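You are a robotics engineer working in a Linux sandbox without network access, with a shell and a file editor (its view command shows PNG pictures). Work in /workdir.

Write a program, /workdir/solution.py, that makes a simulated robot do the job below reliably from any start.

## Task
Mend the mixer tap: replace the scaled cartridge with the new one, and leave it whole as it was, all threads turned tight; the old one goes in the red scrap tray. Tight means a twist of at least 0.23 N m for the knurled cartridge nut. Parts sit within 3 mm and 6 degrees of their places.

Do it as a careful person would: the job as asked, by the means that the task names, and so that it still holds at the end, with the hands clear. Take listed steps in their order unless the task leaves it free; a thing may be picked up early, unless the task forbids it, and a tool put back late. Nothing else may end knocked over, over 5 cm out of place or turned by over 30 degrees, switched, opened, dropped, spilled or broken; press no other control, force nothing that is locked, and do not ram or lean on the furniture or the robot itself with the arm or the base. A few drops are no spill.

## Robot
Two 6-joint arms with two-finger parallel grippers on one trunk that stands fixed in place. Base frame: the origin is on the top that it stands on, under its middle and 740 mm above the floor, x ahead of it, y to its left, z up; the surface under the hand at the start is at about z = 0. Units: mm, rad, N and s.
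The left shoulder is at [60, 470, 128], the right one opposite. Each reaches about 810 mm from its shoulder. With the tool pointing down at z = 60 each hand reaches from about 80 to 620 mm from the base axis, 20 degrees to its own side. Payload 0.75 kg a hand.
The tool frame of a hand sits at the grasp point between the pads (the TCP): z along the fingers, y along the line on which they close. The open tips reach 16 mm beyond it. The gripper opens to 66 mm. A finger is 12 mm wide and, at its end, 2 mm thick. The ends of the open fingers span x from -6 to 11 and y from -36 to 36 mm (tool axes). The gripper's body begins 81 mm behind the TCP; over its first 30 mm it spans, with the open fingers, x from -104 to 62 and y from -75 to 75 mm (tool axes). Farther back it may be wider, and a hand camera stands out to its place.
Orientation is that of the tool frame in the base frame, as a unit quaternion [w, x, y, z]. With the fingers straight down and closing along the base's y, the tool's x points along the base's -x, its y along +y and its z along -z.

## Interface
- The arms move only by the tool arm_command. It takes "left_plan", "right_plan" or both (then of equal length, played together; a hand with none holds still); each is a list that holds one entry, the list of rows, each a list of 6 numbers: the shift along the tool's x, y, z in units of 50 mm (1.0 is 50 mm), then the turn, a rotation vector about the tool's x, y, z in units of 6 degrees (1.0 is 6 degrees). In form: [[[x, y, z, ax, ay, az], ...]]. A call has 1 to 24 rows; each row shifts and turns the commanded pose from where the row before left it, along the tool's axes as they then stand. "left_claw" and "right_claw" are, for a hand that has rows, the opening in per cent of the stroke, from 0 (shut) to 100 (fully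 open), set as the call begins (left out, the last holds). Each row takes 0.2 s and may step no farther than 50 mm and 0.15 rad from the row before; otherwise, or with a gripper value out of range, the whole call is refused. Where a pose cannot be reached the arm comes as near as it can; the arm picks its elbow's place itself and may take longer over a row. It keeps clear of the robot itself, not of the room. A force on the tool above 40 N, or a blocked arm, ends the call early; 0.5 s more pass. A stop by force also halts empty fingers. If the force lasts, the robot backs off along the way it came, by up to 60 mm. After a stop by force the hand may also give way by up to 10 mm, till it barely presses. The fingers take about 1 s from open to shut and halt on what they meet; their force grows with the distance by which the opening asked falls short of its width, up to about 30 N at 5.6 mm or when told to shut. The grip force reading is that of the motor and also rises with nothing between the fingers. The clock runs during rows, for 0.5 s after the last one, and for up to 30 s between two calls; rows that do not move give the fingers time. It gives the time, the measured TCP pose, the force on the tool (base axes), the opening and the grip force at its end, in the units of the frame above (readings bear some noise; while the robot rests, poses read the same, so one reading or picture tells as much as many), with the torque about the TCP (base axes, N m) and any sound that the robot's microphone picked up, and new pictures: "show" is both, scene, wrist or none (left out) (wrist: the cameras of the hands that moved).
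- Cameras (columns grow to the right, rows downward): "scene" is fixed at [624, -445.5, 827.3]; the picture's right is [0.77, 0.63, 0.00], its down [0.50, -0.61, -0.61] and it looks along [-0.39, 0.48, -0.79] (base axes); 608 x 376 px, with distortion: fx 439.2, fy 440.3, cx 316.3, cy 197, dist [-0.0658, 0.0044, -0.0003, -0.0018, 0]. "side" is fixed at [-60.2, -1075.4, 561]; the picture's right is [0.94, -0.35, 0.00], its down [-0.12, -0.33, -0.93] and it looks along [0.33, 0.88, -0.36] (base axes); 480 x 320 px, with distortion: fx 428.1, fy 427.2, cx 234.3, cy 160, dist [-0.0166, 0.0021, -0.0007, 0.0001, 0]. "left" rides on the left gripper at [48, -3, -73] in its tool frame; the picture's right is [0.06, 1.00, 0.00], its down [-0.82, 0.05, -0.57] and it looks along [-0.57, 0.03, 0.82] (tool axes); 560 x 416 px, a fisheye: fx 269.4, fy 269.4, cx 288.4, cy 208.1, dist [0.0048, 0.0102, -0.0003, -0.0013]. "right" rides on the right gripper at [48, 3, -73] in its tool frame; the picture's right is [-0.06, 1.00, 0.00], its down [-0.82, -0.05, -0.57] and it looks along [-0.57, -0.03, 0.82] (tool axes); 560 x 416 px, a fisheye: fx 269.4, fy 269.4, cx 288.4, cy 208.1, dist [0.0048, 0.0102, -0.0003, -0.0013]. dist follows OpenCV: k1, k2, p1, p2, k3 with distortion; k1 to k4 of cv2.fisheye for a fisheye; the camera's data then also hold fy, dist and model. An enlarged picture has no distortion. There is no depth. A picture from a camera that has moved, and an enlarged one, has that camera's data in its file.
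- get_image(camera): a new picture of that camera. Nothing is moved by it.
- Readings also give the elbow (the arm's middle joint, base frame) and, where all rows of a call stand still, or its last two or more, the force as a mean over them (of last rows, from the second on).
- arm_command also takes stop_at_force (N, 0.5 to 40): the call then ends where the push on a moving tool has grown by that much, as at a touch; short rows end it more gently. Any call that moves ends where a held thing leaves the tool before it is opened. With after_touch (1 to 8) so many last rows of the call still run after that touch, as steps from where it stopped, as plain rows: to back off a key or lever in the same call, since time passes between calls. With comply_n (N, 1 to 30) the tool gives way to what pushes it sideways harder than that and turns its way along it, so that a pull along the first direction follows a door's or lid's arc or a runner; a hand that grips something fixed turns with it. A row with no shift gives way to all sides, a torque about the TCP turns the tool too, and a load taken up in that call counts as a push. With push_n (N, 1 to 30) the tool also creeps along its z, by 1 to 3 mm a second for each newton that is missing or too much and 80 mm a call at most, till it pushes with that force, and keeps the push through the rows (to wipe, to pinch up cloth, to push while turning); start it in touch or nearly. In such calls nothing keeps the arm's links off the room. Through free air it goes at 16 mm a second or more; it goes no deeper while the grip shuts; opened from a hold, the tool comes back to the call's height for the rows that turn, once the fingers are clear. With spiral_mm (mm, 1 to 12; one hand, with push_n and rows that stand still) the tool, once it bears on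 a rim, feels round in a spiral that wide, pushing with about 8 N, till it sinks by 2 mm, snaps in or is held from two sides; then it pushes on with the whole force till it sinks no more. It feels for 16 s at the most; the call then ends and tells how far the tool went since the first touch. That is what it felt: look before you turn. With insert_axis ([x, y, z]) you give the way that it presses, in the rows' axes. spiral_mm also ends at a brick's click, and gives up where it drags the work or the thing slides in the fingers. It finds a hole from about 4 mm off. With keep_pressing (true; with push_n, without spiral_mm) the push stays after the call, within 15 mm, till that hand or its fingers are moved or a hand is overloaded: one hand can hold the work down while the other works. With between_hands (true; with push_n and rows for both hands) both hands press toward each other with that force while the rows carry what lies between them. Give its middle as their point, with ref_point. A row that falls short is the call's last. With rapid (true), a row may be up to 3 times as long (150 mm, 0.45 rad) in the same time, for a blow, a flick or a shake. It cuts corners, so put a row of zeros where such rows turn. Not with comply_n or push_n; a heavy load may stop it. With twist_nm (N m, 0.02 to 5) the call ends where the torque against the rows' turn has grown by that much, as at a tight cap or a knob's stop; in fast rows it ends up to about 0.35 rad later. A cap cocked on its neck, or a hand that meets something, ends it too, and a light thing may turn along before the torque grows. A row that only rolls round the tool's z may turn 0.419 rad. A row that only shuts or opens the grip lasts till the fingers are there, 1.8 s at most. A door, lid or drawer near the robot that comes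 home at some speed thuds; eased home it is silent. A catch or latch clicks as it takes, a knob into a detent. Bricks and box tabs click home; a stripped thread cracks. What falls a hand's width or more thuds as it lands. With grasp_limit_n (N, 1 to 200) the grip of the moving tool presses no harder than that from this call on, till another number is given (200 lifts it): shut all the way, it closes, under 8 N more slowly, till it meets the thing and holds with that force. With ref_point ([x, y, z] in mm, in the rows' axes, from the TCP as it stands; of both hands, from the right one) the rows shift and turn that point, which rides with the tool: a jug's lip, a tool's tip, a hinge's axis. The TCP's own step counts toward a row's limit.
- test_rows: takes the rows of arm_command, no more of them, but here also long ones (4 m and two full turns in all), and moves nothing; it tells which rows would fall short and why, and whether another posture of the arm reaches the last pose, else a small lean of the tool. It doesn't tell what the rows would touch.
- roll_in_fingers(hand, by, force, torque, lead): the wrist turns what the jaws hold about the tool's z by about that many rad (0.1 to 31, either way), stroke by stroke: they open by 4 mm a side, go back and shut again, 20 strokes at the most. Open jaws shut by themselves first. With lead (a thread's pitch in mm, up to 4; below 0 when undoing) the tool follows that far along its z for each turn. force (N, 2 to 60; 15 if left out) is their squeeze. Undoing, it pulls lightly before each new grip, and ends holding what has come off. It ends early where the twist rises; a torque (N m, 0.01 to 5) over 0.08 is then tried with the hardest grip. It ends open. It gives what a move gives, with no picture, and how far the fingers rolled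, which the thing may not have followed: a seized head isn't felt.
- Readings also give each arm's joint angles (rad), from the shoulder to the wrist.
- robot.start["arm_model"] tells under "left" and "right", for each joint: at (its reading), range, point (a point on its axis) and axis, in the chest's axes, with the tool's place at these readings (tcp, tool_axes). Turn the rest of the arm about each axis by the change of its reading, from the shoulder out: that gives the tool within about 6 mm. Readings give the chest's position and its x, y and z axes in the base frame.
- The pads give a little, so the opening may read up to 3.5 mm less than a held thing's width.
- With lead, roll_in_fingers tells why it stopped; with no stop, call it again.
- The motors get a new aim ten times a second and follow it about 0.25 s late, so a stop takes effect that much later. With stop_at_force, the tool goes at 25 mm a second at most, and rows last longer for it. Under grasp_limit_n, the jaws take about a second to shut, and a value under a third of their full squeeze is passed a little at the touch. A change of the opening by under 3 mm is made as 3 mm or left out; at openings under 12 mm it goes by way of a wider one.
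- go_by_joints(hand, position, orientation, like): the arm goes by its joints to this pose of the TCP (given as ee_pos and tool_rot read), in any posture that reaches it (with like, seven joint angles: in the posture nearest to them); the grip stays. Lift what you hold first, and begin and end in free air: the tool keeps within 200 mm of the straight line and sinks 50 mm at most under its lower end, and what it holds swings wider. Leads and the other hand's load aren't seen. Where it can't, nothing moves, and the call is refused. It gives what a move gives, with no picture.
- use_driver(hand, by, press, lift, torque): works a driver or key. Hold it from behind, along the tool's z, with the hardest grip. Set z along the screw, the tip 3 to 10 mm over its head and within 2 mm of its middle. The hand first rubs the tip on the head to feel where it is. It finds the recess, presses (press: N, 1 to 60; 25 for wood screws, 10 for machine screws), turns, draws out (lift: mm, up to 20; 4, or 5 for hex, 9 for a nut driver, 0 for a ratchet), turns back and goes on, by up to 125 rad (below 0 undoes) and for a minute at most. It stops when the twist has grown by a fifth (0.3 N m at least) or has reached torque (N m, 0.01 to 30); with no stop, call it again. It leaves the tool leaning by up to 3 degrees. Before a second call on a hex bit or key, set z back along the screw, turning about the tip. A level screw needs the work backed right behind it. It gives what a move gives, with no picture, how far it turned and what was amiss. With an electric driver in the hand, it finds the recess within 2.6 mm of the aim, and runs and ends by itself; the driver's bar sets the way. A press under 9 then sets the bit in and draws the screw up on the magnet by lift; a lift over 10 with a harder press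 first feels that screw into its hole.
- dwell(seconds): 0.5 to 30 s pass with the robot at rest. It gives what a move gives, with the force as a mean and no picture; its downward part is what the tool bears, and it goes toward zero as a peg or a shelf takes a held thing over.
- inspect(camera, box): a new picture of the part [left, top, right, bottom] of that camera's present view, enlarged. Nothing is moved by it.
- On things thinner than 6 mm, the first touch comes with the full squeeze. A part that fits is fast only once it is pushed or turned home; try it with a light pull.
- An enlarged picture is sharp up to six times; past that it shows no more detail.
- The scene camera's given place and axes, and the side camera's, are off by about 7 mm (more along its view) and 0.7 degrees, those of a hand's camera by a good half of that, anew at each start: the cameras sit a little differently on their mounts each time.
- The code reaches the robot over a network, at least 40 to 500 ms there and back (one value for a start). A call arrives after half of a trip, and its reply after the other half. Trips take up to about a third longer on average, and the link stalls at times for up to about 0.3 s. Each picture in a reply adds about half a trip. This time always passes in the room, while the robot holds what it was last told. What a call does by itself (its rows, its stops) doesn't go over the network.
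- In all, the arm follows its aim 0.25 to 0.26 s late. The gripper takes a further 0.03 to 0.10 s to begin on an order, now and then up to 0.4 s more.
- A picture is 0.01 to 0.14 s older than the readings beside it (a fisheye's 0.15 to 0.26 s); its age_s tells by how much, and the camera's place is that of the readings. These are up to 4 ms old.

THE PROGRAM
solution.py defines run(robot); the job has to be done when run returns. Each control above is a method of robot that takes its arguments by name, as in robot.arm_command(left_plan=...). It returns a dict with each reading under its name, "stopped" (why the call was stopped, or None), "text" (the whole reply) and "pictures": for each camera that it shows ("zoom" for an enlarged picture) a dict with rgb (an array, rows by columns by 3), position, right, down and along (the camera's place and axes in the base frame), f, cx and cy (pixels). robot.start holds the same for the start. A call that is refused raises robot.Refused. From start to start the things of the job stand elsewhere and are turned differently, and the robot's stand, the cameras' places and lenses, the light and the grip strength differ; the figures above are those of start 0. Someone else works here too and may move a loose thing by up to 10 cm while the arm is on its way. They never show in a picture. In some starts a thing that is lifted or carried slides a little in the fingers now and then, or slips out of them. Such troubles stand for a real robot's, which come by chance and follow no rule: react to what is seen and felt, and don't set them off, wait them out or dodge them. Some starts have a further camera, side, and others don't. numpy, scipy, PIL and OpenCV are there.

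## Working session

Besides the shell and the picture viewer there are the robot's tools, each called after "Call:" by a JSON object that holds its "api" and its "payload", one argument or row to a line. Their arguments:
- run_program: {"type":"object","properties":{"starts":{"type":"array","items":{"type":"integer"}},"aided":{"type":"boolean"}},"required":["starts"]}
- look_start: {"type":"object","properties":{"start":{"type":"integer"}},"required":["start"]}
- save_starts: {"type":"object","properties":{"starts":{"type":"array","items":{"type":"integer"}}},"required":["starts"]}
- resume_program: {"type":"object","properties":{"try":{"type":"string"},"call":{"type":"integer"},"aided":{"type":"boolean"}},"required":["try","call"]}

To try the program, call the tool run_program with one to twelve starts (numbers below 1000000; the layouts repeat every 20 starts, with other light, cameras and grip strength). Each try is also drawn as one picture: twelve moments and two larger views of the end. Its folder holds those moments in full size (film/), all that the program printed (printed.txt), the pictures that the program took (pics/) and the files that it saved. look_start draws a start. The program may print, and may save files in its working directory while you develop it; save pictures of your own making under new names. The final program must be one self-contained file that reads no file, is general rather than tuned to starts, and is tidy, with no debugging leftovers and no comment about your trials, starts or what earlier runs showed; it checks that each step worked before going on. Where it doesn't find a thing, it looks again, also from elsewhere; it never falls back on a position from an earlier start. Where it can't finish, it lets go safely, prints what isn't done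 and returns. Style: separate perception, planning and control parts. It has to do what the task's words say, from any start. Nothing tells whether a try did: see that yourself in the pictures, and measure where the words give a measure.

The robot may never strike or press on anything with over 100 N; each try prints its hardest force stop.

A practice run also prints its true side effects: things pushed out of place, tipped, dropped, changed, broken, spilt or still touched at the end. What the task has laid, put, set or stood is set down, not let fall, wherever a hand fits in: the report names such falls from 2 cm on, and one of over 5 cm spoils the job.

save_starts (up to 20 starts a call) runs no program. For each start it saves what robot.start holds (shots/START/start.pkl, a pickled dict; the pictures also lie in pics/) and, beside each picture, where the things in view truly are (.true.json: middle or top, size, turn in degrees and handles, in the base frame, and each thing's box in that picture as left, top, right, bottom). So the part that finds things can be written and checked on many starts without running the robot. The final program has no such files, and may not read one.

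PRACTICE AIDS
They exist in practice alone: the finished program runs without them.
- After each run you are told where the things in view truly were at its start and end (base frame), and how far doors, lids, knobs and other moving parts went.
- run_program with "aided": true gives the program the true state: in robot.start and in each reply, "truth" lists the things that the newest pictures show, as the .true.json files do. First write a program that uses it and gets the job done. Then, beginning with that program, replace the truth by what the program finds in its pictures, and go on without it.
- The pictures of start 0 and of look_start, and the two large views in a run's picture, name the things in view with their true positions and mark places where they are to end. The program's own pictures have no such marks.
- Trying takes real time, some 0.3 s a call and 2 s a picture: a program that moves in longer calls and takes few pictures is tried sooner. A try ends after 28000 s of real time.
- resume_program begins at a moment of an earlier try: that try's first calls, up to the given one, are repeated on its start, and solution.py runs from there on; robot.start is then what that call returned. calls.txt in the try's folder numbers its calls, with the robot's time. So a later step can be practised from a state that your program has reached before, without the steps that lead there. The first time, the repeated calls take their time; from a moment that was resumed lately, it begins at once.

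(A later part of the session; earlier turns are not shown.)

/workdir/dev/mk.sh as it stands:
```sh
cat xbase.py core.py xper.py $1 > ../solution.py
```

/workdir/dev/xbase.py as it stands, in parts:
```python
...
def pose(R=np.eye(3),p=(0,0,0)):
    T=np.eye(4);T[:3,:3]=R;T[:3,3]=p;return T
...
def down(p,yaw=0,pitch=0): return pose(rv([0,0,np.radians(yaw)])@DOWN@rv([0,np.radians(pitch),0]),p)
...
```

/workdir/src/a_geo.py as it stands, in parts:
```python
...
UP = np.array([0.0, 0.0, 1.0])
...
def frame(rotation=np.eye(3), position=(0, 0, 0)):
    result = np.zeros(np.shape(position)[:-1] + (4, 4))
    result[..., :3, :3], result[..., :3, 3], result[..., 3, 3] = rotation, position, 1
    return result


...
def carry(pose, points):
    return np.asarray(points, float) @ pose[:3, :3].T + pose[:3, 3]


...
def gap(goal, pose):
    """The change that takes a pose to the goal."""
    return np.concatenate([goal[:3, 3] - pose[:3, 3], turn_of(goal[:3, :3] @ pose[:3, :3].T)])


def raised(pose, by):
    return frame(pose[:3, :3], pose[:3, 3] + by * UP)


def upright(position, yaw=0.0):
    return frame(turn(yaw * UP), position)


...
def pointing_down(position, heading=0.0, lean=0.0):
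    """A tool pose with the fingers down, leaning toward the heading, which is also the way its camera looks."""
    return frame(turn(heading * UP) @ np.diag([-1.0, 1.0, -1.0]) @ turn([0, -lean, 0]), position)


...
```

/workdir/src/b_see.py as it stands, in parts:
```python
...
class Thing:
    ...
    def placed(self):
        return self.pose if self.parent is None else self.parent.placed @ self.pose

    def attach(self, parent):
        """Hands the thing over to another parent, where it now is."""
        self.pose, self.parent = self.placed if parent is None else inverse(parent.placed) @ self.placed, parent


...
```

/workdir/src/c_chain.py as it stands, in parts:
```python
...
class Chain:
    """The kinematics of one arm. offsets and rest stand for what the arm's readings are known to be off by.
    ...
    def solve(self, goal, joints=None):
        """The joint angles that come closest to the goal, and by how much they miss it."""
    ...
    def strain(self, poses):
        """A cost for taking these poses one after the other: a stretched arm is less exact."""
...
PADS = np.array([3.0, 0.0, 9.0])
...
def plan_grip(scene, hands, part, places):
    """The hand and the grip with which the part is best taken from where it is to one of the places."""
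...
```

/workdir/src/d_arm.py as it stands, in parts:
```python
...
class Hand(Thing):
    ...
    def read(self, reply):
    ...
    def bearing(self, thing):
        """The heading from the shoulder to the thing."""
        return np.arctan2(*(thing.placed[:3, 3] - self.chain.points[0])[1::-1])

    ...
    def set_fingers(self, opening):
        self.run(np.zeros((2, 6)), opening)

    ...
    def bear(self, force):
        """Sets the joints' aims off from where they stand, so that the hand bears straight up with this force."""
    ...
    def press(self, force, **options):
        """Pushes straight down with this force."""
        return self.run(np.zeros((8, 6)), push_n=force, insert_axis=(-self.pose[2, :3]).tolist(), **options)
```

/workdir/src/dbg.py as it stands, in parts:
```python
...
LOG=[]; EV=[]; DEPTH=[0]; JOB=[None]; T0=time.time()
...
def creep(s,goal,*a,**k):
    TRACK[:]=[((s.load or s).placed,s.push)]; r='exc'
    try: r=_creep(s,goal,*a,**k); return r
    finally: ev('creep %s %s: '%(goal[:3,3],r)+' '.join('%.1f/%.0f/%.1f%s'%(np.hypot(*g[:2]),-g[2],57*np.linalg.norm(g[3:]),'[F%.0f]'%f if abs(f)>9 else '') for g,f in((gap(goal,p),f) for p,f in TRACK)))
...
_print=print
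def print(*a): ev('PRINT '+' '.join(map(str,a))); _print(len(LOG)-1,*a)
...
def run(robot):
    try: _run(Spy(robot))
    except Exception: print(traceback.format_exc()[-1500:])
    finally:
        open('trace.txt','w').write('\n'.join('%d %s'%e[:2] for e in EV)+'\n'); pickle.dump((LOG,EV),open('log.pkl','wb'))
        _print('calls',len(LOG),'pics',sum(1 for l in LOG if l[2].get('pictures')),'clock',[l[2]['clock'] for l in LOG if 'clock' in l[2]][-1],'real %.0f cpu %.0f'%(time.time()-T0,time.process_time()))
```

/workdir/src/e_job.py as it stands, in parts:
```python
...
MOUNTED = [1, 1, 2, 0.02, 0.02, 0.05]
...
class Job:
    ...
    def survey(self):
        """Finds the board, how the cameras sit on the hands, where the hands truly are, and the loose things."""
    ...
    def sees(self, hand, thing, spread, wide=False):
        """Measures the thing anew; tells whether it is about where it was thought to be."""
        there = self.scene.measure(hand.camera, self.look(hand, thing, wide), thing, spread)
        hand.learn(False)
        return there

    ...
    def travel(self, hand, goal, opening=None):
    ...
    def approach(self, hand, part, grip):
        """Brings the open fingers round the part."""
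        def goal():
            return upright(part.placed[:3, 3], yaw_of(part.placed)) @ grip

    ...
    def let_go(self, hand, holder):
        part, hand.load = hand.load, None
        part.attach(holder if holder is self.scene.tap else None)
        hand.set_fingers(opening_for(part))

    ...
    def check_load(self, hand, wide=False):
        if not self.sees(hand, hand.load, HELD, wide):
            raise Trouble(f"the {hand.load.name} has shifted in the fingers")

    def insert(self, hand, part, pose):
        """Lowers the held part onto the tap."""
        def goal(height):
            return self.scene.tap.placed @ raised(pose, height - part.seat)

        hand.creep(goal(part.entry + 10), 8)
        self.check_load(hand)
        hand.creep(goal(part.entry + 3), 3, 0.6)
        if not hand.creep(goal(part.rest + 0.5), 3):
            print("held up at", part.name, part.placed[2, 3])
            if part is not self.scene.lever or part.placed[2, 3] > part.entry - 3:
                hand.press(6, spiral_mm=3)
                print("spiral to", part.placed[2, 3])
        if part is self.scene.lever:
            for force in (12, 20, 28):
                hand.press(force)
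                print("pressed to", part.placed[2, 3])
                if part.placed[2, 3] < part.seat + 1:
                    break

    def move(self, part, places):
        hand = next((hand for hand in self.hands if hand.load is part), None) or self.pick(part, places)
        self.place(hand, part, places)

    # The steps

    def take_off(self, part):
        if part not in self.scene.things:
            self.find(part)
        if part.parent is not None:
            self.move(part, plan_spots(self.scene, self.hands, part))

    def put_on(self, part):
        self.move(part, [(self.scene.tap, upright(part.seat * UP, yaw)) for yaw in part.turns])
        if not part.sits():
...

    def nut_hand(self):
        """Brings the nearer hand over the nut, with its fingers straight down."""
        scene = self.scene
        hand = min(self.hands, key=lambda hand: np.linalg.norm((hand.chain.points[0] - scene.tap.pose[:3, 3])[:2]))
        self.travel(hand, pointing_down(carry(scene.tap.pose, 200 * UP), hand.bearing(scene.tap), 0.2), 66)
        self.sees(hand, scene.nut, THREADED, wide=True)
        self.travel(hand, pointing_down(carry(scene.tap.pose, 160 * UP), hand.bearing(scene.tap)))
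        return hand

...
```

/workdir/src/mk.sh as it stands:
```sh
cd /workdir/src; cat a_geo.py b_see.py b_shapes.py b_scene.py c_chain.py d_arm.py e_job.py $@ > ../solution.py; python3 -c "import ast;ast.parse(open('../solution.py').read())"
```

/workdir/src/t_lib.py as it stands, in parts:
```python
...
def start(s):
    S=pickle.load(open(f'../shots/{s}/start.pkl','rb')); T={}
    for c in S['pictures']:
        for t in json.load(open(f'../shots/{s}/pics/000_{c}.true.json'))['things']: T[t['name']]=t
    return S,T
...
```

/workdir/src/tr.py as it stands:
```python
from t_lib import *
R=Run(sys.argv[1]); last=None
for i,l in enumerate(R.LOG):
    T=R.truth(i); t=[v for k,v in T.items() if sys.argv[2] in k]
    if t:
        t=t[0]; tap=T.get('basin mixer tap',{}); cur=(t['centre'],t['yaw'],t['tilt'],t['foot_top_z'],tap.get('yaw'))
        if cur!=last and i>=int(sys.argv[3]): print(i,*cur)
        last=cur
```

Call:
{"api": "run_program", "payload": {
  "starts": [16,11,3,2,8,17,7,14],
  "aided": true
}}

```text
start 16: the program ran to its end; ended at 97 s after 66 calls; force stops 0; side effects: none; picture: runs/027_start16/film.png
truly, at the start (base frame, mm): new cartridge middle [317.0, 202.0, 38.0], turned -78.0 degrees; cartridge cover middle [320.0, 30.0, 124.0], turned -90.0 degrees; mixer lever middle [291.0, 30.0, 156.0], turned -90.0 degrees; mixer scrap top [255.0, -175.0, 13.0], turned -90.0 degrees; basin mixer tap middle [292.0, 30.0, 63.0], turned -90.0 degrees; red scrap tray middle [255.0, -175.0, 20.0], turned -90.0 degrees; grey work board middle [310.0, 30.0, 11.0], turned -90.0 degrees; tap leaflet middle [591.0, 32.0, 133.0], turned -90.0 degrees
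truly, at the end (base frame, mm): new cartridge middle [317.0, 202.0, 38.0], turned -78.0 degrees; cartridge cover middle [320.0, 30.0, 124.0], turned -90.0 degrees; mixer lever middle [291.0, 30.0, 156.0], turned -91.0 degrees; mixer scrap top [255.0, -175.0, 13.0], turned -90.0 degrees; basin mixer tap middle [292.0, 30.0, 63.0], turned -90.0 degrees; grey work board middle [310.0, 30.0, 11.0], turned -90.0 degrees; red scrap tray middle [255.0, -175.0, 20.0], turned -90.0 degrees; tap leaflet middle [591.0, 32.0, 133.0], turned -90.0 degrees
left lean 7 6:(3 -0 -10|0.0 0.0) 8:(-0 -0 -8|0.2 5.5)<pop> [151.0, 173.0] 1 tap [292.0, 30.0, 63.0] [292.0, 30.0, 63.0]
loose [146.0, 168.0] [  0.2  -0.7 146.2] y-1 t0.7
left lean 5 -4:(11 -2 12|0.1 -3.8) -6:(8 0 16|-0.0 -3.9) -8:(0 0 16|-0.1 -4.2) -10:(-12 1 12|-0.3 -4.5) -12:(1 0 20|-0.3 -4.6) -14:(-9 2 17|-0.4 -5.0)<snap> [145.0, 167.0] 0 tap [292.0, 30.0, 63.0] [292.0, 30.0, 63.0]
pressed [  0.1  -0.5 144.9] y-1 t0.5
calls 67 pics 14 clock 96.1 real 105 cpu 5

start 11: the program ran to its end; ended at 104 s after 77 calls; force stops 0; side effects: none; picture: runs/027_start11/film.png
truly, at the start (base frame, mm): new cartridge middle [207.0, 204.0, 38.0], turned -143.0 degrees; cartridge cover middle [220.0, -20.0, 124.0], turned -90.0 degrees; mixer lever middle [191.0, -20.0, 156.0], turned -90.0 degrees; mixer scrap top [155.0, -225.0, 13.0], turned -90.0 degrees; basin mixer tap middle [192.0, -20.0, 63.0], turned -90.0 degrees; grey work board middle [210.0, -20.0, 11.0], turned -90.0 degrees; red scrap tray middle [155.0, -225.0, 20.0], turned -90.0 degrees; tap leaflet middle [487.0, -27.0, 133.0], turned -87.0 degrees
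truly, at the end (base frame, mm): new cartridge middle [207.0, 204.0, 38.0], turned -143.0 degrees; cartridge cover middle [222.0, -20.0, 124.0], turned -90.0 degrees; mixer lever middle [193.0, -19.0, 156.0], turned -91.0 degrees; mixer scrap top [155.0, -225.0, 13.0], turned -90.0 degrees; basin mixer tap middle [194.0, -20.0, 63.0], turned -90.0 degrees; grey work board middle [210.0, -20.0, 11.0], turned -90.0 degrees; tap leaflet middle [487.0, -27.0, 133.0], turned -87.0 degrees; red scrap tray middle [155.0, -225.0, 20.0], turned -90.0 degrees
right lean 2 6:(4 0 -16|-0.4 0.3) 8:(-3 1 -20|-0.1 0.2) 10:(2 -0 -21|-0.1 0.2) 12:(1 1 -22|-0.1 0.2) 14:(5 1 -22|-0.4 0.8) 16:(-8 1 -29|-0.5 1.5)T 18:(-7 1 -30|0.4 3.5)T 20:(2 -1 -6|3.1 29.8)<pop> [168.0, 194.0] 3 tap [192.0, -20.0, 63.0] [194.0, -20.0, 63.0]
loose [146.0, 168.0] [  0.2   0.6 145.5] y-1 t0.6
right lean 5 -4:(-8 1 1|0.1 -3.9) -6:(-4 -0 10|-0.2 -4.0) -8:(-9 -1 9|-0.3 -4.1) -10:(-8 -1 10|-0.3 -4.3) -12:(-7 0 14|-0.3 -4.3) -14:(9 -1 22|-0.2 -4.4) -16:(13 -2 26|-0.1 -4.4) -18:(11 -1 29|0.4 -5.1)<snap> [145.0, 167.0] 0 tap [194.0, -20.0, 63.0] [194.0, -20.0, 63.0]
pressed [  0.4   0.7 144.2] y-2 t0.6
calls 78 pics 15 clock 104.2 real 119 cpu 6

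start 3: the program ran to its end; ended at 109 s after 73 calls; force stops 0; side effects: none; picture: runs/027_start3/film.png
truly, at the start (base frame, mm): new cartridge middle [301.0, 169.0, 38.0], turned 121.0 degrees; cartridge cover middle [270.0, 30.0, 124.0], turned -90.0 degrees; mixer lever middle [241.0, 30.0, 156.0], turned -90.0 degrees; mixer scrap top [205.0, -175.0, 13.0], turned -90.0 degrees; basin mixer tap middle [242.0, 30.0, 63.0], turned -90.0 degrees; red scrap tray middle [205.0, -175.0, 20.0], turned -90.0 degrees; grey work board middle [260.0, 30.0, 11.0], turned -90.0 degrees; tap leaflet middle [523.0, -12.0, 133.0], turned -89.0 degrees
truly, at the end (base frame, mm): new cartridge middle [301.0, 169.0, 38.0], turned 121.0 degrees; cartridge cover middle [270.0, 30.0, 124.0], turned -90.0 degrees; mixer lever middle [241.0, 30.0, 156.0], turned -90.0 degrees; mixer scrap top [205.0, -175.0, 13.0], turned -90.0 degrees; basin mixer tap middle [242.0, 30.0, 63.0], turned -90.0 degrees; grey work board middle [260.0, 30.0, 11.0], turned -90.0 degrees; tap leaflet middle [523.0, -12.0, 133.0], turned -89.0 degrees; red scrap tray middle [205.0, -175.0, 20.0], turned -90.0 degrees
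left lean 2 6:(12 1 -10|-0.0 0.0) 8:(6 1 -15|-0.0 0.0) 10:(7 -0 -16|-0.0 0.0) 12:(-0 0 -9|-0.1 11.4)<pop> [156.0, 180.0] 1 tap [242.0, 30.0, 63.0] [242.0, 30.0, 63.0]
loose [146.0, 168.0] [  0.7   0.6 146.4] y-1 t0.4
left lean 0 -4:(6 0 12|-1.0 -4.1) -6:(-2 -1 12|-0.8 -4.1) -8:(1 0 17|-0.8 -4.2) -10:(6 -0 21|-0.9 -4.2) -12:(12 -0 27|-1.1 -4.2) -14:(9 1 28|-1.0 -5.2)<snap> [145.0, 167.0] 0 tap [242.0, 30.0, 63.0] [242.0, 30.0, 63.0]
pressed [  0.6   0.6 145.2] y-1 t0.6
calls 74 pics 14 clock 108.8 real 122 cpu 5

start 2: the program ran to its end; ended at 103 s after 77 calls; force stops 1, the hardest at 40 N; side effects: none; picture: runs/027_start2/film.png
truly, at the start (base frame, mm): new cartridge middle [357.0, 95.0, 38.0], turned -152.0 degrees; cartridge cover middle [370.0, -20.0, 124.0], turned -90.0 degrees; mixer lever middle [341.0, -20.0, 156.0], turned -90.0 degrees; mixer scrap top [305.0, -225.0, 13.0], turned -90.0 degrees; basin mixer tap middle [342.0, -20.0, 63.0], turned -90.0 degrees; red scrap tray middle [305.0, -225.0, 20.0], turned -90.0 degrees; grey work board middle [360.0, -20.0, 11.0], turned -90.0 degrees; tap leaflet middle [612.0, -2.0, 133.0], turned -90.0 degrees
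truly, at the end (base frame, mm): new cartridge middle [357.0, 95.0, 38.0], turned -152.0 degrees; cartridge cover middle [370.0, -20.0, 124.0], turned -90.0 degrees; mixer lever middle [341.0, -20.0, 154.0], turned -90.0 degrees; mixer scrap top [305.0, -225.0, 13.0], turned -90.0 degrees; basin mixer tap middle [342.0, -20.0, 63.0], turned -90.0 degrees; grey work board middle [360.0, -20.0, 11.0], turned -90.0 degrees; tap leaflet middle [612.0, -2.0, 133.0], turned -90.0 degrees; red scrap tray middle [305.0, -225.0, 20.0], turned -90.0 degrees
right lean 21 6:(-9 -1 -20|-0.1 -0.0) 8:(-11 -1 -23|-1.0 0.7)T 10:(14 0 -14|-1.3 0.8)T 12:(10 -2 -4|-1.3 2.2)<pop>T [155.0, 181.0] 2 tap [342.0, -20.0, 63.0] [342.0, -20.0, 63.0]
loose [146.0, 168.0] [  0.5   0.  146.2] y-1 t0.0
right lean 17 -4:(11 1 13|-0.9 -2.9) -6:(-2 0 8|-1.6 -3.0) -8:(9 0 14|-1.6 -3.0) -10:(-4 -0 11|-2.3 -3.7) -12:(0 -0 13|-2.6 -3.9) -14:(6 0 19|-2.7 -4.0) -16:(14 1 25|-2.7 -4.6) -18:(15 0 31|-2.8 -4.6) -20:(18 -0 34|-2.8 -4.6) -22:(3 -1 2|-3.4 -4.4)STOP [138.0, 169.0] 5 tap [342.0, -20.0, 63.0] [342.0, -20.0, 63.0]
pressed [ -1.5  -0.7 146.2] y-0 t1.1
calls 78 pics 14 clock 103.1 real 115 cpu 6

start 8: the program ran to its end; ended at 121 s after 84 calls; force stops 0; side effects: none; picture: runs/027_start8/film.png
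truly, at the start (base frame, mm): new cartridge middle [403.0, 228.0, 38.0], turned 4.0 degrees; cartridge cover middle [370.0, 30.0, 124.0], turned -90.0 degrees; mixer lever middle [341.0, 30.0, 156.0], turned -90.0 degrees; mixer scrap top [305.0, -175.0, 13.0], turned -90.0 degrees; red scrap tray middle [305.0, -175.0, 20.0], turned -90.0 degrees; basin mixer tap middle [342.0, 30.0, 63.0], turned -90.0 degrees; grey work board middle [360.0, 30.0, 11.0], turned -90.0 degrees; tap leaflet middle [646.0, 16.0, 133.0], turned -89.0 degrees
truly, at the end (base frame, mm): new cartridge middle [403.0, 228.0, 38.0], turned 4.0 degrees; cartridge cover middle [375.0, 25.0, 124.0], turned -97.0 degrees; knurled cartridge nut middle [374.0, 25.0, 121.0], turned -95.0 degrees; mixer lever middle [354.0, 101.0, 46.0], turned 173.0 degrees; scaled cartridge middle [374.0, 25.0, 130.0], turned -95.0 degrees; mixer scrap top [305.0, -175.0, 13.0], turned -90.0 degrees; basin mixer tap middle [346.0, 28.0, 63.0], turned -95.0 degrees; grey work board middle [360.0, 30.0, 11.0], turned -90.0 degrees; red scrap tray middle [305.0, -175.0, 20.0], turned -90.0 degrees; tap leaflet middle [646.0, 16.0, 133.0], turned -89.0 degrees
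left lean 18 6:(2 1 -10|0.1 0.1) 8:(4 -0 -14|0.1 0.1) 10:(4 0 -15|0.1 0.1) 12:(-5 -0 -22|0.1 0.2) 14:(4 -1 -21|0.0 0.4) 16:(-5 -0 -26|0.2 0.6) 18:(-5 0 -27|0.6 1.9)T 20:(-2 0 -27|2.2 3.3)T 22:(-2 0 -28|3.4 5.8)T 24:(-0 1 -7|8.5 47.8)<pop> [183.0, 209.0] 3 tap [342.0, 30.0, 63.0] [346.0, 28.0, 63.0]
loose [8.0, 84.0] [ -4.3   1.6 169.5] y-0 t1.1
left lean 13 -4:(4 -2 5|-2.9 -3.5) -6:(-2 -0 3|-4.6 -11.3) -8:(3 0 4|-6.7 -22.5) [8.0, 84.0] 144 tap [346.0, 28.0, 63.0] [346.0, 28.0, 63.0]
pressed [ -4.3   1.6 169.5] y-0 t1.1
calls 85 pics 14 clock 120.4 real 138 cpu 6

start 17: the program ran to its end; ended at 91 s after 71 calls; force stops 0; side effects: none; picture: runs/027_start17/film.png
truly, at the start (base frame, mm): new cartridge middle [338.0, 257.0, 38.0], turned 165.0 degrees; cartridge cover middle [320.0, 80.0, 124.0], turned -90.0 degrees; mixer lever middle [291.0, 80.0, 156.0], turned -90.0 degrees; mixer scrap top [255.0, -125.0, 13.0], turned -90.0 degrees; basin mixer tap middle [292.0, 80.0, 63.0], turned -90.0 degrees; red scrap tray middle [255.0, -125.0, 20.0], turned -90.0 degrees; grey work board middle [310.0, 80.0, 11.0], turned -90.0 degrees; tap leaflet middle [598.0, 111.0, 133.0], turned -91.0 degrees
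truly, at the end (base frame, mm): new cartridge middle [338.0, 257.0, 38.0], turned 165.0 degrees; cartridge cover middle [320.0, 80.0, 124.0], turned -90.0 degrees; mixer lever middle [291.0, 80.0, 156.0], turned -89.0 degrees; mixer scrap top [255.0, -125.0, 13.0], turned -90.0 degrees; basin mixer tap middle [291.0, 80.0, 63.0], turned -90.0 degrees; grey work board middle [310.0, 80.0, 11.0], turned -90.0 degrees; red scrap tray middle [255.0, -125.0, 20.0], turned -90.0 degrees; tap leaflet middle [598.0, 111.0, 133.0], turned -91.0 degrees
left lean 1 6:(-1 0 -15|0.2 -0.3) 8:(9 -0 -12|0.2 -0.3) 10:(2 -1 -6|0.6 7.0)<pop> [150.0, 173.0] 1 tap [292.0, 80.0, 63.0] [292.0, 80.0, 63.0]
loose [146.0, 168.0] [  0.1   0.3 146. ] y0 t0.8
left lean 2 -4:(5 -0 9|-1.2 -3.3) -6:(1 -0 12|-1.3 -3.3) -8:(-5 1 11|-1.4 -3.4) -10:(-3 -1 13|-1.5 -3.4) -12:(3 -1 18|-1.6 -3.4) -14:(9 0 23|-1.6 -3.5) -16:(5 1 24|-1.2 -4.6)<snap> [145.0, 167.0] 0 tap [292.0, 80.0, 63.0] [291.0, 80.0, 63.0]
pressed [  0.6   0.2 144.7] y0 t0.9
calls 72 pics 14 clock 91.3 real 105 cpu 5

start 7: the program ran to its end; ended at 99 s after 67 calls; force stops 1, the hardest at 40 N; side effects: none; picture: runs/027_start7/film.png
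truly, at the start (base frame, mm): new cartridge middle [414.0, 66.0, 38.0], turned -7.0 degrees; cartridge cover middle [320.0, 30.0, 124.0], turned -90.0 degrees; mixer lever middle [291.0, 30.0, 156.0], turned -90.0 degrees; mixer scrap top [255.0, -175.0, 13.0], turned -90.0 degrees; basin mixer tap middle [292.0, 30.0, 63.0], turned -90.0 degrees; red scrap tray middle [255.0, -175.0, 20.0], turned -90.0 degrees; grey work board middle [310.0, 30.0, 11.0], turned -90.0 degrees; tap leaflet middle [574.0, 52.0, 133.0], turned -93.0 degrees
truly, at the end (base frame, mm): new cartridge middle [414.0, 66.0, 38.0], turned -7.0 degrees; cartridge cover middle [320.0, 30.0, 124.0], turned -90.0 degrees; mixer lever middle [291.0, 30.0, 156.0], turned -90.0 degrees; mixer scrap top [255.0, -175.0, 13.0], turned -90.0 degrees; basin mixer tap middle [292.0, 30.0, 63.0], turned -90.0 degrees; grey work board middle [310.0, 30.0, 11.0], turned -90.0 degrees; tap leaflet middle [574.0, 52.0, 133.0], turned -93.0 degrees; red scrap tray middle [255.0, -175.0, 20.0], turned -90.0 degrees
left lean 7 6:(2 0 -15|0.0 -0.1) 8:(18 -1 -7|-0.1 -0.2) 10:(2 1 -19|0.0 -0.1) 12:(9 -1 -17|-0.2 -0.1) 14:(3 -1 -6|0.4 15.6)<pop> [155.0, 179.0] 2 tap [292.0, 30.0, 63.0] [292.0, 30.0, 63.0]
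loose [146.0, 168.0] [  0.7   1.  146.4] y-1 t2.0
left lean 4 -4:(-9 1 1|0.7 -1.5) -6:(-16 -0 4|0.6 -1.6) -8:(-16 0 6|0.8 -1.7) -10:(-10 1 13|0.9 -1.9) -12:(-16 0 12|0.9 -2.3) -14:(12 -0 6|1.1 -2.7)<snap>STOP [145.0, 167.0] 0 tap [292.0, 30.0, 63.0] [292.0, 30.0, 63.0]
pressed [  0.9   0.9 145. ] y-1 t1.1
calls 68 pics 13 clock 98.4 real 116 cpu 5

start 14: the program ran to its end; ended at 117 s after 86 calls; force stops 1, the hardest at 40 N; side effects: none; picture: runs/027_start14/film.png
truly, at the start (base frame, mm): new cartridge middle [196.0, 178.0, 38.0], turned -100.0 degrees; cartridge cover middle [220.0, -20.0, 124.0], turned -90.0 degrees; mixer lever middle [191.0, -20.0, 156.0], turned -90.0 degrees; mixer scrap top [155.0, -225.0, 13.0], turned -90.0 degrees; basin mixer tap middle [192.0, -20.0, 63.0], turned -90.0 degrees; tap leaflet middle [481.0, 21.0, 133.0], turned -91.0 degrees; grey work board middle [210.0, -20.0, 11.0], turned -90.0 degrees; red scrap tray middle [155.0, -225.0, 20.0], turned -90.0 degrees
truly, at the end (base frame, mm): new cartridge middle [196.0, 178.0, 38.0], turned -100.0 degrees; cartridge cover middle [221.0, -20.0, 124.0], turned -90.0 degrees; knurled cartridge nut middle [220.0, -20.0, 121.0], turned -90.0 degrees; mixer lever middle [63.0, -14.0, 21.0], turned 122.0 degrees; scaled cartridge middle [220.0, -20.0, 130.0], turned -90.0 degrees; mixer scrap top [155.0, -225.0, 13.0], turned -90.0 degrees; basin mixer tap middle [192.0, -20.0, 63.0], turned -90.0 degrees; grey work board middle [210.0, -20.0, 11.0], turned -90.0 degrees; tap leaflet middle [481.0, 21.0, 133.0], turned -91.0 degrees; red scrap tray middle [155.0, -225.0, 20.0], turned -90.0 degrees
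right lean 0 6:(-4 0 -16|0.0 0.2) 8:(6 0 -16|-0.0 0.2) 10:(-4 0 -10|0.6 10.2)<pop> [155.0, 179.0] 1 tap [192.0, -20.0, 63.0] [192.0, -20.0, 63.0]
loose [-11.0, 54.0] [  0.6  -1.8 158.7] y1 t3.3
right lean 4 -4:(-8 -0 2|0.2 -9.6) -6:(0 0 15|0.2 -9.7) -8:(1 -1 17|0.2 -9.8) -10:(-8 -0 14|-0.1 -9.8) -12:(12 -1 29|0.5 -9.9) -14:(-3 -0 24|0.5 -9.9) -16:(-12 0 22|0.1 -9.9) -18:(8 -1 33|0.5 -10.0) -20:(6 0 36|0.4 -10.0) -22:(-7 -0 -3|0.5 -9.5)STOP [-11.0, 54.0] 88 tap [192.0, -20.0, 63.0] [192.0, -20.0, 63.0]
pressed [  0.6  -1.8 158.7] y1 t3.3
calls 87 pics 15 clock 116.7 real 130 cpu 6
```

```bash
cd /workdir/runs; for s in 8 14 2; do echo == $s; grep -v "stops so far" 027_start$s/trace.txt | sed -n '/set_fingers(0)/,$p' | cut -c1-260; done; cd ../src; python3 tr.py 27_8 lever 35;  python3 tr.py 27_14 lever 30; python3 tr.py 27_2 lever 55
```

```text
== 8
27 set_fingers(0) -> 39.2 at [  0.1  -0.8 168.2]
37   !! heard: pop
42 creep [  0.   -0.3 166. ] True: 11.9/27/7.3 1.9/17/0.3 0.2/12/0.4 1.8/4/1.1 0.5/1/2.1
44 locate z b 1.00/14 t 0.24/28 d[-0.3  1.4  0.2  0.1 -0.1 -0. ] tap [ 0.  -0.3] -0.1
44 measure lever 0.59 [ -2.6   3.5 161.4] y-3 t4.9 d[ 3.7  0.9  4.9 -0.3  2.5  3.7] inhand [ 5.3  1.  14.9]
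50 creep [  0.   -0.3 162. ] True: 4.7/-1/5.8 0.5/-2/0.7 0.7/-2/0.4 1.1/-2/0.4 1.2/0/0.1 1.7/2/0.7 1.0/2/0.7
60 creep [  0.   -0.3 146.5] False: 1.0/18/0.7 1.2/15/0.4 0.8/14/0.6 0.6/14/0.9 0.5/14/1.3 0.5/14/1.7 0.4/14/2.0[F10] 0.6/14/2.5 0.5/14/2.5 0.6/14/2.6[F15]
61   !! heard: thud
61 set_fingers(64) -> 63.8 at [ -4.3   0.4 198.7]
65 creep [ -4.3   0.4 232.7] True: 0.0/-34/0.0 0.8/-19/0.2 0.2/-7/0.6 1.7/-2/0.5 0.7/-0/1.1
67 locate z b 1.00/40 t 0.28/39 d[ 0.2  0.   0.6 -0.2  0.2 -0.1] tap [ 0.  -0.3] -0.1
67 measure lever 0.17 [ -4.3   1.6 169.5] y-0 t1.1 d[0. 0. 0. 0. 0. 0.]
68 set_fingers(0) -> 0.0 at [ -3.4  -1.1 233.4]
74 creep [ -0.8   0.5 187.9] True: 3.0/45/0.0 2.7/38/0.3 1.4/33/0.4 2.5/21/0.9 0.2/11/0.9 0.9/5/0.8 0.6/0/0.9
81 creep [ -6.    6.9 190.8] True: 0.0/-25/0.0 0.3/-11/2.0 0.5/-2/1.8 0.3/1/1.9
82 set_fingers(66) -> 66.1 at [ -6.2   6.9 191.7]
84 locate z b 1.00/24 t 0.31/40 d[ 0.   0.3  0.7 -0.1  0.2 -0.2] tap [ 0.  -0.3] -0.1
84 measure lever 0.19 [ -4.3   1.6 169.5] y-0 t1.1 d[0. 0. 0. 0. 0. 0.]
== 14
34 set_fingers(0) -> 39.3 at [  6.6   0.6 163. ]
37   !! heard: pop
40 creep [  1.2  -0.4 166. ] True: 3.2/-9/1.5 1.7/-2/0.2 1.6/-1/0.2
42 locate z b 1.00/12 t 0.70/85 d[-0.3 -0.2 -0.5  0.2 -0.2  0.3] tap [ 1.2 -0.4] 1.0
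42 measure lever 0.80 [  1.5  -1.9 164.9] y1 t0.2 d[-0.5 -0.2  0.1  0.  -0.1  0.3] inhand [ 2.1 -0.   4. ]
48 creep [  1.2  -0.4 162. ] True: 1.5/3/0.3 0.6/3/0.6 1.1/1/0.6 1.1/-1/0.5 1.2/-1/0.9 0.9/-1/1.0 1.0/-1/1.0
56 creep [  1.2  -0.4 146.5] False: 1.0/15/1.0 0.9/14/1.0 0.5/12/1.4 0.6/12/0.9 0.7/12/1.2 0.7/12/1.3 0.7/12/1.3 0.6/12/1.5[F14]
57   !! heard: thud
57 set_fingers(64) -> 64.2 at [  2.7   0.6 177.1]
61 creep [  2.7   0.6 211.1] True: 0.0/-34/0.0 1.0/-23/0.3 0.6/-12/0.5 0.7/-2/0.6 0.7/1/0.9
63 locate z b 1.00/59 t 0.73/139 d[-0.3 -0.9 -0.5  0.2 -0.2 -0.1] tap [ 1.2 -0.4] 1.0
63 measure lever 0.18 [  0.6  -1.8 158.7] y1 t3.3 d[0. 0. 0. 0. 0. 0.]
64 set_fingers(0) -> 0.0 at [  2.9  -0.4 215. ]
69 creep [  4.7   2.5 187.4] True: 3.4/28/0.0 0.7/23/1.0 0.9/16/0.7 0.6/10/0.3 0.4/5/0.4 0.3/-3/0.3
83 creep [  4.6   2.7 200.3] True: 0.0/-25/0.0 0.8/-8/0.2 0.4/-5/0.4 0.4/1/0.6
84 set_fingers(66) -> 65.4 at [  4.4   2.7 201.2]
86 locate z b 1.00/50 t 0.77/142 d[ 0.1 -0.2 -0.2  0.   0.1  0.1] tap [ 1.2 -0.4] 1.0
86 measure lever 0.18 [  0.6  -1.8 158.7] y1 t3.3 d[0. 0. 0. 0. 0. 0.]
== 2
31 set_fingers(0) -> 39.2 at [  0.2   0.4 165.3]
35   !! heard: pop
38 creep [ -0.1   0.2 166. ] True: 1.1/-8/1.2 3.0/-4/0.5 1.0/0/0.5
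40 locate z b 1.00/16 t 1.00/6 d[-0.3  0.1  0.6  0.   0.   0. ] tap [-0.1  0.2] 0.1
40 measure lever 0.75 [ -0.2   1.1 167.6] y0 t0.9 d[-0.4  0.  -0.   0.3 -1.1 -0.2] inhand [2.4 0.1 6.6]
43 creep [ -0.1   0.2 162. ] True: 0.8/6/0.9 1.2/5/0.9 0.2/3/0.4 0.5/-0/0.2
49 creep [ -0.1   0.2 146.5] True: 0.5/15/0.2 0.4/13/0.3 0.2/7/1.1 0.5/7/1.0 0.3/5/1.3 0.1/2/1.8 0.3/1/1.8
50 set_fingers(64) -> 64.0 at [  0.2   0.5 167.5]
54 creep [  0.2   0.5 201.5] True: 0.0/-34/0.0 1.3/-26/0.3 0.7/-10/0.4 0.7/-6/0.3 1.4/2/1.0
56 locate z b 1.00/31 t 0.83/137 d[ 0.1  0.4  0.  -0.1  0.   0.1] tap [-0.1  0.2] 0.1
56 measure lever 0.87 [  0.5   0.  146.2] y-1 t0.0 d[ 0.7  0.1 -0.9  1.5 -1.  -0.5]
57 set_fingers(0) -> 0.0 at [  1.4   1.8 203.1]
60 creep [ -1.3  -0.1 187.9] True: 3.3/15/0.0 0.8/13/1.0 0.7/6/1.3 0.5/1/1.4
74 creep [ -2.5  -3.4 209.1] True: 0.0/-25/0.0 0.9/-9/0.3 1.4/-2/0.6 0.9/-0/0.8
75 set_fingers(66) -> 65.8 at [ -1.4  -3.2 209.1]
77 locate z b 1.00/33 t 0.82/139 d[ 0.7 -0.   0.5 -0.   0.2 -0.1] tap [-0.1  0.2] 0.1
77 measure lever 0.61 [ -1.5  -0.7 146.2] y-0 t1.1 d[-2.  -0.7  0.   0.1 -1.1  0.3]
35 [342.0, 29.0, 157.0] -91.0 0 [145.0, 168.0] -91.0
36 [343.0, 29.0, 157.0] -93.0 1 [145.0, 168.0] -93.0
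37 [347.0, 24.0, 196.0] -96.0 3 [182.0, 209.0] -95.0
38 [347.0, 24.0, 196.0] -96.0 3 [183.0, 209.0] -95.0
39 [340.0, 35.0, 188.0] -96.0 4 [175.0, 202.0] -95.0
40 [341.0, 34.0, 183.0] -96.0 4 [169.0, 197.0] -95.0
41 [341.0, 32.0, 175.0] -96.0 5 [161.0, 189.0] -95.0
42 [340.0, 33.0, 172.0] -96.0 6 [157.0, 187.0] -95.0
45 [342.0, 28.0, 170.0] -93.0 2 [158.0, 182.0] -95.0
46 [342.0, 28.0, 170.0] -92.0 1 [158.0, 182.0] -95.0
47 [341.0, 29.0, 170.0] -92.0 2 [158.0, 182.0] -95.0
48 [342.0, 30.0, 172.0] -92.0 2 [160.0, 184.0] -95.0
49 [344.0, 28.0, 173.0] -93.0 2 [161.0, 185.0] -95.0
50 [343.0, 29.0, 173.0] -92.0 2 [161.0, 185.0] -95.0
51 [342.0, 30.0, 170.0] -92.0 2 [158.0, 183.0] -95.0
52 [342.0, 29.0, 170.0] -92.0 2 [157.0, 182.0] -95.0
53 [343.0, 29.0, 169.0] -93.0 2 [157.0, 182.0] -95.0
54 [342.0, 29.0, 169.0] -93.0 2 [156.0, 182.0] -95.0
56 [342.0, 29.0, 169.0] -92.0 2 [156.0, 182.0] -95.0
59 [342.0, 29.0, 169.0] -93.0 3 [155.0, 182.0] -95.0
60 [338.0, 31.0, 178.0] -93.0 2 [165.0, 191.0] -95.0
61 [354.0, 101.0, 46.0] 173.0 144 [8.0, 84.0] -95.0
37 [191.0, -20.0, 166.0] -90.0 1 [155.0, 178.0] -90.0
38 [191.0, -20.0, 167.0] -90.0 1 [155.0, 179.0] -90.0
39 [188.0, -22.0, 174.0] -89.0 1 [162.0, 186.0] -90.0
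40 [188.0, -22.0, 175.0] -89.0 1 [163.0, 187.0] -90.0
43 [187.0, -20.0, 175.0] -89.0 1 [163.0, 187.0] -90.0
44 [187.0, -19.0, 174.0] -89.0 1 [162.0, 186.0] -90.0
45 [188.0, -19.0, 171.0] -89.0 2 [159.0, 184.0] -90.0
46 [189.0, -20.0, 171.0] -89.0 2 [159.0, 184.0] -90.0
47 [188.0, -21.0, 171.0] -89.0 2 [159.0, 184.0] -90.0
48 [187.0, -20.0, 172.0] -89.0 2 [159.0, 185.0] -90.0
49 [187.0, -20.0, 171.0] -89.0 2 [159.0, 184.0] -90.0
50 [188.0, -19.0, 169.0] -89.0 2 [156.0, 182.0] -90.0
51 [188.0, -20.0, 169.0] -89.0 2 [157.0, 182.0] -90.0
52 [188.0, -19.0, 170.0] -89.0 2 [158.0, 182.0] -90.0
53 [188.0, -20.0, 170.0] -89.0 2 [158.0, 182.0] -90.0
54 [188.0, -19.0, 170.0] -89.0 2 [158.0, 182.0] -90.0
55 [188.0, -19.0, 169.0] -89.0 2 [156.0, 182.0] -90.0
56 [187.0, -21.0, 169.0] -89.0 3 [156.0, 182.0] -90.0
57 [65.0, -33.0, 41.0] -52.0 90 [2.0, 80.0] -90.0
58 [63.0, -14.0, 21.0] 122.0 88 [-11.0, 54.0] -90.0
62 [341.0, -20.0, 157.0] -90.0 1 [145.0, 169.0] -90.0
64 [341.0, -21.0, 155.0] -90.0 4 [141.0, 170.0] -90.0
65 [341.0, -21.0, 154.0] -90.0 5 [139.0, 170.0] -90.0
66 [341.0, -21.0, 154.0] -90.0 5 [138.0, 170.0] -90.0
67 [341.0, -20.0, 154.0] -90.0 6 [137.0, 170.0] -90.0
68 [341.0, -21.0, 154.0] -90.0 6 [137.0, 170.0] -90.0
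70 [341.0, -20.0, 154.0] -90.0 5 [138.0, 169.0] -90.0
```

```bash
cd /workdir/src; cat > t5.py <<'E'
from t_lib import *
exec(open('c_chain.py').read())
for s in (0,8,16,17,11,3):
    S,T=start(s); c=np.array(T['cartridge cover']['centre'],float); c[2]=0
    for side in('left','right'):
        ch=Chain(S,side,np.eye(4)); b=np.arctan2(*(c-ch.points[0])[1::-1]); out=[]
        for z in (167,195):
            for l in (0,4,8,12):
                q,m=ch.solve(pointing_down(c+z*UP,b,np.radians(l))@frame(position=[-4,0,-16.5])); out.append('%d/%d:%.0f q3=%.2f'%(z,l,m,q[2]))
        print(s,c[:2],side,' '.join(out))
E
python3 t5.py; grep -h "PRINT\|spiral" ../runs/025_*/trace.txt | cut -c1-150
```

```text
0 [370. -20.] left 167/0:184 q3=0.38 167/4:177 q3=0.38 167/8:61 q3=0.38 167/12:0 q3=0.58 195/0:206 q3=0.38 195/4:185 q3=0.38 195/8:172 q3=0.38 195/12:42 q3=0.38
0 [370. -20.] right 167/0:40 q3=0.38 167/4:0 q3=0.61 167/8:0 q3=0.79 167/12:0 q3=0.94 195/0:140 q3=0.38 195/4:28 q3=0.38 195/8:0 q3=0.63 195/12:0 q3=0.81
8 [370.  30.] left 167/0:0 q3=0.49 167/4:0 q3=0.71 167/8:0 q3=0.87 167/12:0 q3=1.00 195/0:87 q3=0.38 195/4:0 q3=0.51 195/8:0 q3=0.73 195/12:0 q3=0.88
8 [370.  30.] right 167/0:187 q3=0.38 167/4:194 q3=0.38 167/8:143 q3=0.38 167/12:0 q3=0.41 195/0:209 q3=0.38 195/4:215 q3=0.38 195/8:199 q3=0.38 195/12:111 q3=0.38
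16 [320.  30.] left 167/0:0 q3=0.84 167/4:0 q3=0.97 167/8:0 q3=1.08 167/12:0 q3=1.18 195/0:0 q3=0.68 195/4:0 q3=0.84 195/8:0 q3=0.97 195/12:0 q3=1.08
16 [320.  30.] right 167/0:162 q3=0.38 167/4:58 q3=0.38 167/8:0 q3=0.58 167/12:0 q3=0.78 195/0:191 q3=0.38 195/4:122 q3=0.38 195/8:42 q3=0.38 195/12:0 q3=0.61
17 [320.  80.] left 167/0:0 q3=1.16 167/4:0 q3=1.25 167/8:0 q3=1.34 167/12:0 q3=1.42 195/0:0 q3=1.05 195/4:0 q3=1.15 195/8:0 q3=1.24 195/12:0 q3=1.33
17 [320.  80.] right 167/0:197 q3=0.38 167/4:204 q3=0.38 167/8:211 q3=0.38 167/12:134 q3=0.38 195/0:218 q3=0.38 195/4:224 q3=0.38 195/8:230 q3=0.38 195/12:229 q3=0.38
11 [220. -20.] left 167/0:0 q3=0.79 167/4:0 q3=0.93 167/8:0 q3=1.05 167/12:0 q3=1.16 195/0:0 q3=0.63 195/4:0 q3=0.80 195/8:0 q3=0.94 195/12:0 q3=1.06
11 [220. -20.] right 167/0:0 q3=1.10 167/4:0 q3=1.20 167/8:0 q3=1.29 167/12:0 q3=1.37 195/0:0 q3=0.99 195/4:0 q3=1.09 195/8:0 q3=1.19 195/12:0 q3=1.28
3 [270.  30.] left 167/0:0 q3=1.03 167/4:0 q3=1.13 167/8:0 q3=1.23 167/12:0 q3=1.32 195/0:0 q3=0.91 195/4:0 q3=1.03 195/8:0 q3=1.13 195/12:0 q3=1.23
3 [270.  30.] right 167/0:0 q3=0.39 167/4:0 q3=0.66 167/8:0 q3=0.83 167/12:0 q3=0.97 195/0:125 q3=0.38 195/4:0 q3=0.42 195/8:0 q3=0.68 195/12:0 q3=0.85
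328 PRINT Trying again: the nut is not where it was
440 PRINT Trying again: the nut is not to be seen on the tap
455 PRINT Trying again: the nut is not to be seen on the tap
467 PRINT Trying again: the nut is not to be seen on the tap
597       PRINT held up at lever 147.54043792531937
598       PRINT pressed to 147.08623380938442
599       PRINT pressed to 144.5056586055709
36 PRINT Trying again: the lever does not come free
62 PRINT Trying again: the lever does not come free
86 PRINT Trying again: the lever does not come free
573       PRINT held up at lever 154.60690643196327
574       PRINT pressed to 145.92791219452735
284 PRINT Trying again: the new cartridge does not sit in its place
528       PRINT held up at lever 168.86454739743712
529       press(6) {'spiral_mm': 3} [  4.3   7.4 145.3] y6 t2.1
529       PRINT spiral to 145.3437997835166
530       PRINT pressed to 145.21249930884935
37 PRINT Trying again: the lever slipped out of the fingers
466       PRINT pressed to 145.3144353272291
```

```bash
cd /workdir/src; python3 - <<'E'
s=open('e_job.py').read()
a=s.index("        hand.creep(goal(part.entry + 10), 8)"); b=s.index("    def move(self")
s=s[:a]+'''        hand.creep(goal(part.entry + 10), 8)
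        self.check_load(hand)
        hand.creep(goal(part.entry + 3), 3, 0.6)
        if not hand.creep(goal(part.rest + 0.5), 3) and part.placed[2, 3] > part.rest + 3:
            hand.press(6, spiral_mm=3)

    def press_home(self):
        """Presses on the lever's hub with the fingertips till it snaps onto the stem."""
        scene, lever, hand = self.scene, self.scene.lever, self.nearer_hand()

        def over_hub(height, lean):
            tips = [4 if lean == 0 else 9, 0, 16.5]
            return pointing_down(carry(scene.tap.pose, (lever.rest + 22 + height) * UP), hand.bearing(lever), lean) @ frame(
                position=np.negative(tips))

        lean = min(np.radians([0, 4, 8]), key=lambda lean: hand.chain.strain([over_hub(8, lean)]) + 60 * lean)
        self.travel(hand, over_hub(25, 2 * lean), 66)
        self.sees(hand, lever, MOUNTED, wide=True)
        hand.set_fingers(14)
        hand.creep(over_hub(3, lean), 8, 1.0)
        hand.heard = ""
        for force in range(4, 30, 2):
            if hand.bear(-force) or "snap" in hand.heard:
                break
        hand.bear(0)
        hand.creep(over_hub(25, 2 * lean), 15)
        return force, hand.heard

'''+s[b:]
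s=s.replace('''    def nut_hand(self):
        """Brings the nearer hand over the nut, with its fingers straight down."""
        scene = self.scene
        hand = min(self.hands, key=lambda hand: np.linalg.norm((hand.chain.points[0] - scene.tap.pose[:3, 3])[:2]))
''','''    def nearer_hand(self):
        return min(self.hands, key=lambda hand: np.linalg.norm((hand.chain.points[0] - self.scene.tap.pose[:3, 3])[:2]))

    def nut_hand(self):
        """Brings the nearer hand over the nut, with its fingers straight down."""
        scene, hand = self.scene, self.nearer_hand()
''')
open('e_job.py','w').write(s)
E
cat > x3.py <<'E'

def tru():
    t={x['name']:x for x in LOG[-1][2].get('truth',[])}; return t.get('mixer lever',{}),t.get('basin mixer tap',{})
def rock(hand,axis,deg):
    v=np.r_[0,0,0,np.radians(deg)*(hand.pose[:3,:3].T@axis)]
    return hand.run([v,-v,-v,v],ref_point=PADS.tolist())
def pull(hand,variant):
    out=[]; P0=hand.pose; hand.heard=''; T0=tru()[1]
    if variant=='comply': hand.run(np.zeros((8,6)),comply_n=1); hand.slack[:]=0
    for f in range(4,28,2):
        st=hand.bear(f); w=''
        if 'pop' not in hand.heard and variant in('x','y','z'):
            aim=hand.joints+hand.slack; rock(hand,np.eye(3)['xyz'.index(variant)],2); hand.slack=aim-hand.joints; w='w'
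        L,T=tru(); d=gap(hand.pose,P0)
        out.append('%d%s:%.1f'%(f,w,d[2])+('T' if T and T['foot_top_z'][1]>117 else '')+('STOP' if st else ''))
        if st or 'pop' in hand.heard or d[2]>4: break
    hand.bear(0); L,T=tru()
    _print(variant,' '.join(out),hand.heard,'tap',T.get('centre'),T.get('yaw'),end=' | ')
    return 'pop' in hand.heard
def jobrun(self):
    scene=self.scene; self.survey(); part=scene.lever
    for variant in ('y','x','comply','plain','z'):
        hand,grip=plan_grip(scene,self.hands,part,[(scene.tap,part.pose)]); self.approach(hand,part,grip); hand.set_fingers(0)
        if not pull(hand,variant):
            hand.set_fingers(64); hand.creep(raised(hand.pose,30),15); _print(); continue
        part.attach(hand); hand.load=part
        hand.creep(scene.tap.placed@upright(185*UP),12); self.check_load(hand,True); self.insert(hand,part,upright(145*UP))
        if part.placed[2,3]>152: _print('not in'); return
        self.let_go(hand,scene.tap); part.pose=upright(146*UP); hand.creep(raised(hand.pose,20),12); _print('snap',self.press_home())
Job.run=jobrun
E
sh mk.sh dbg.py x3.py
```

```text
(no output)
```

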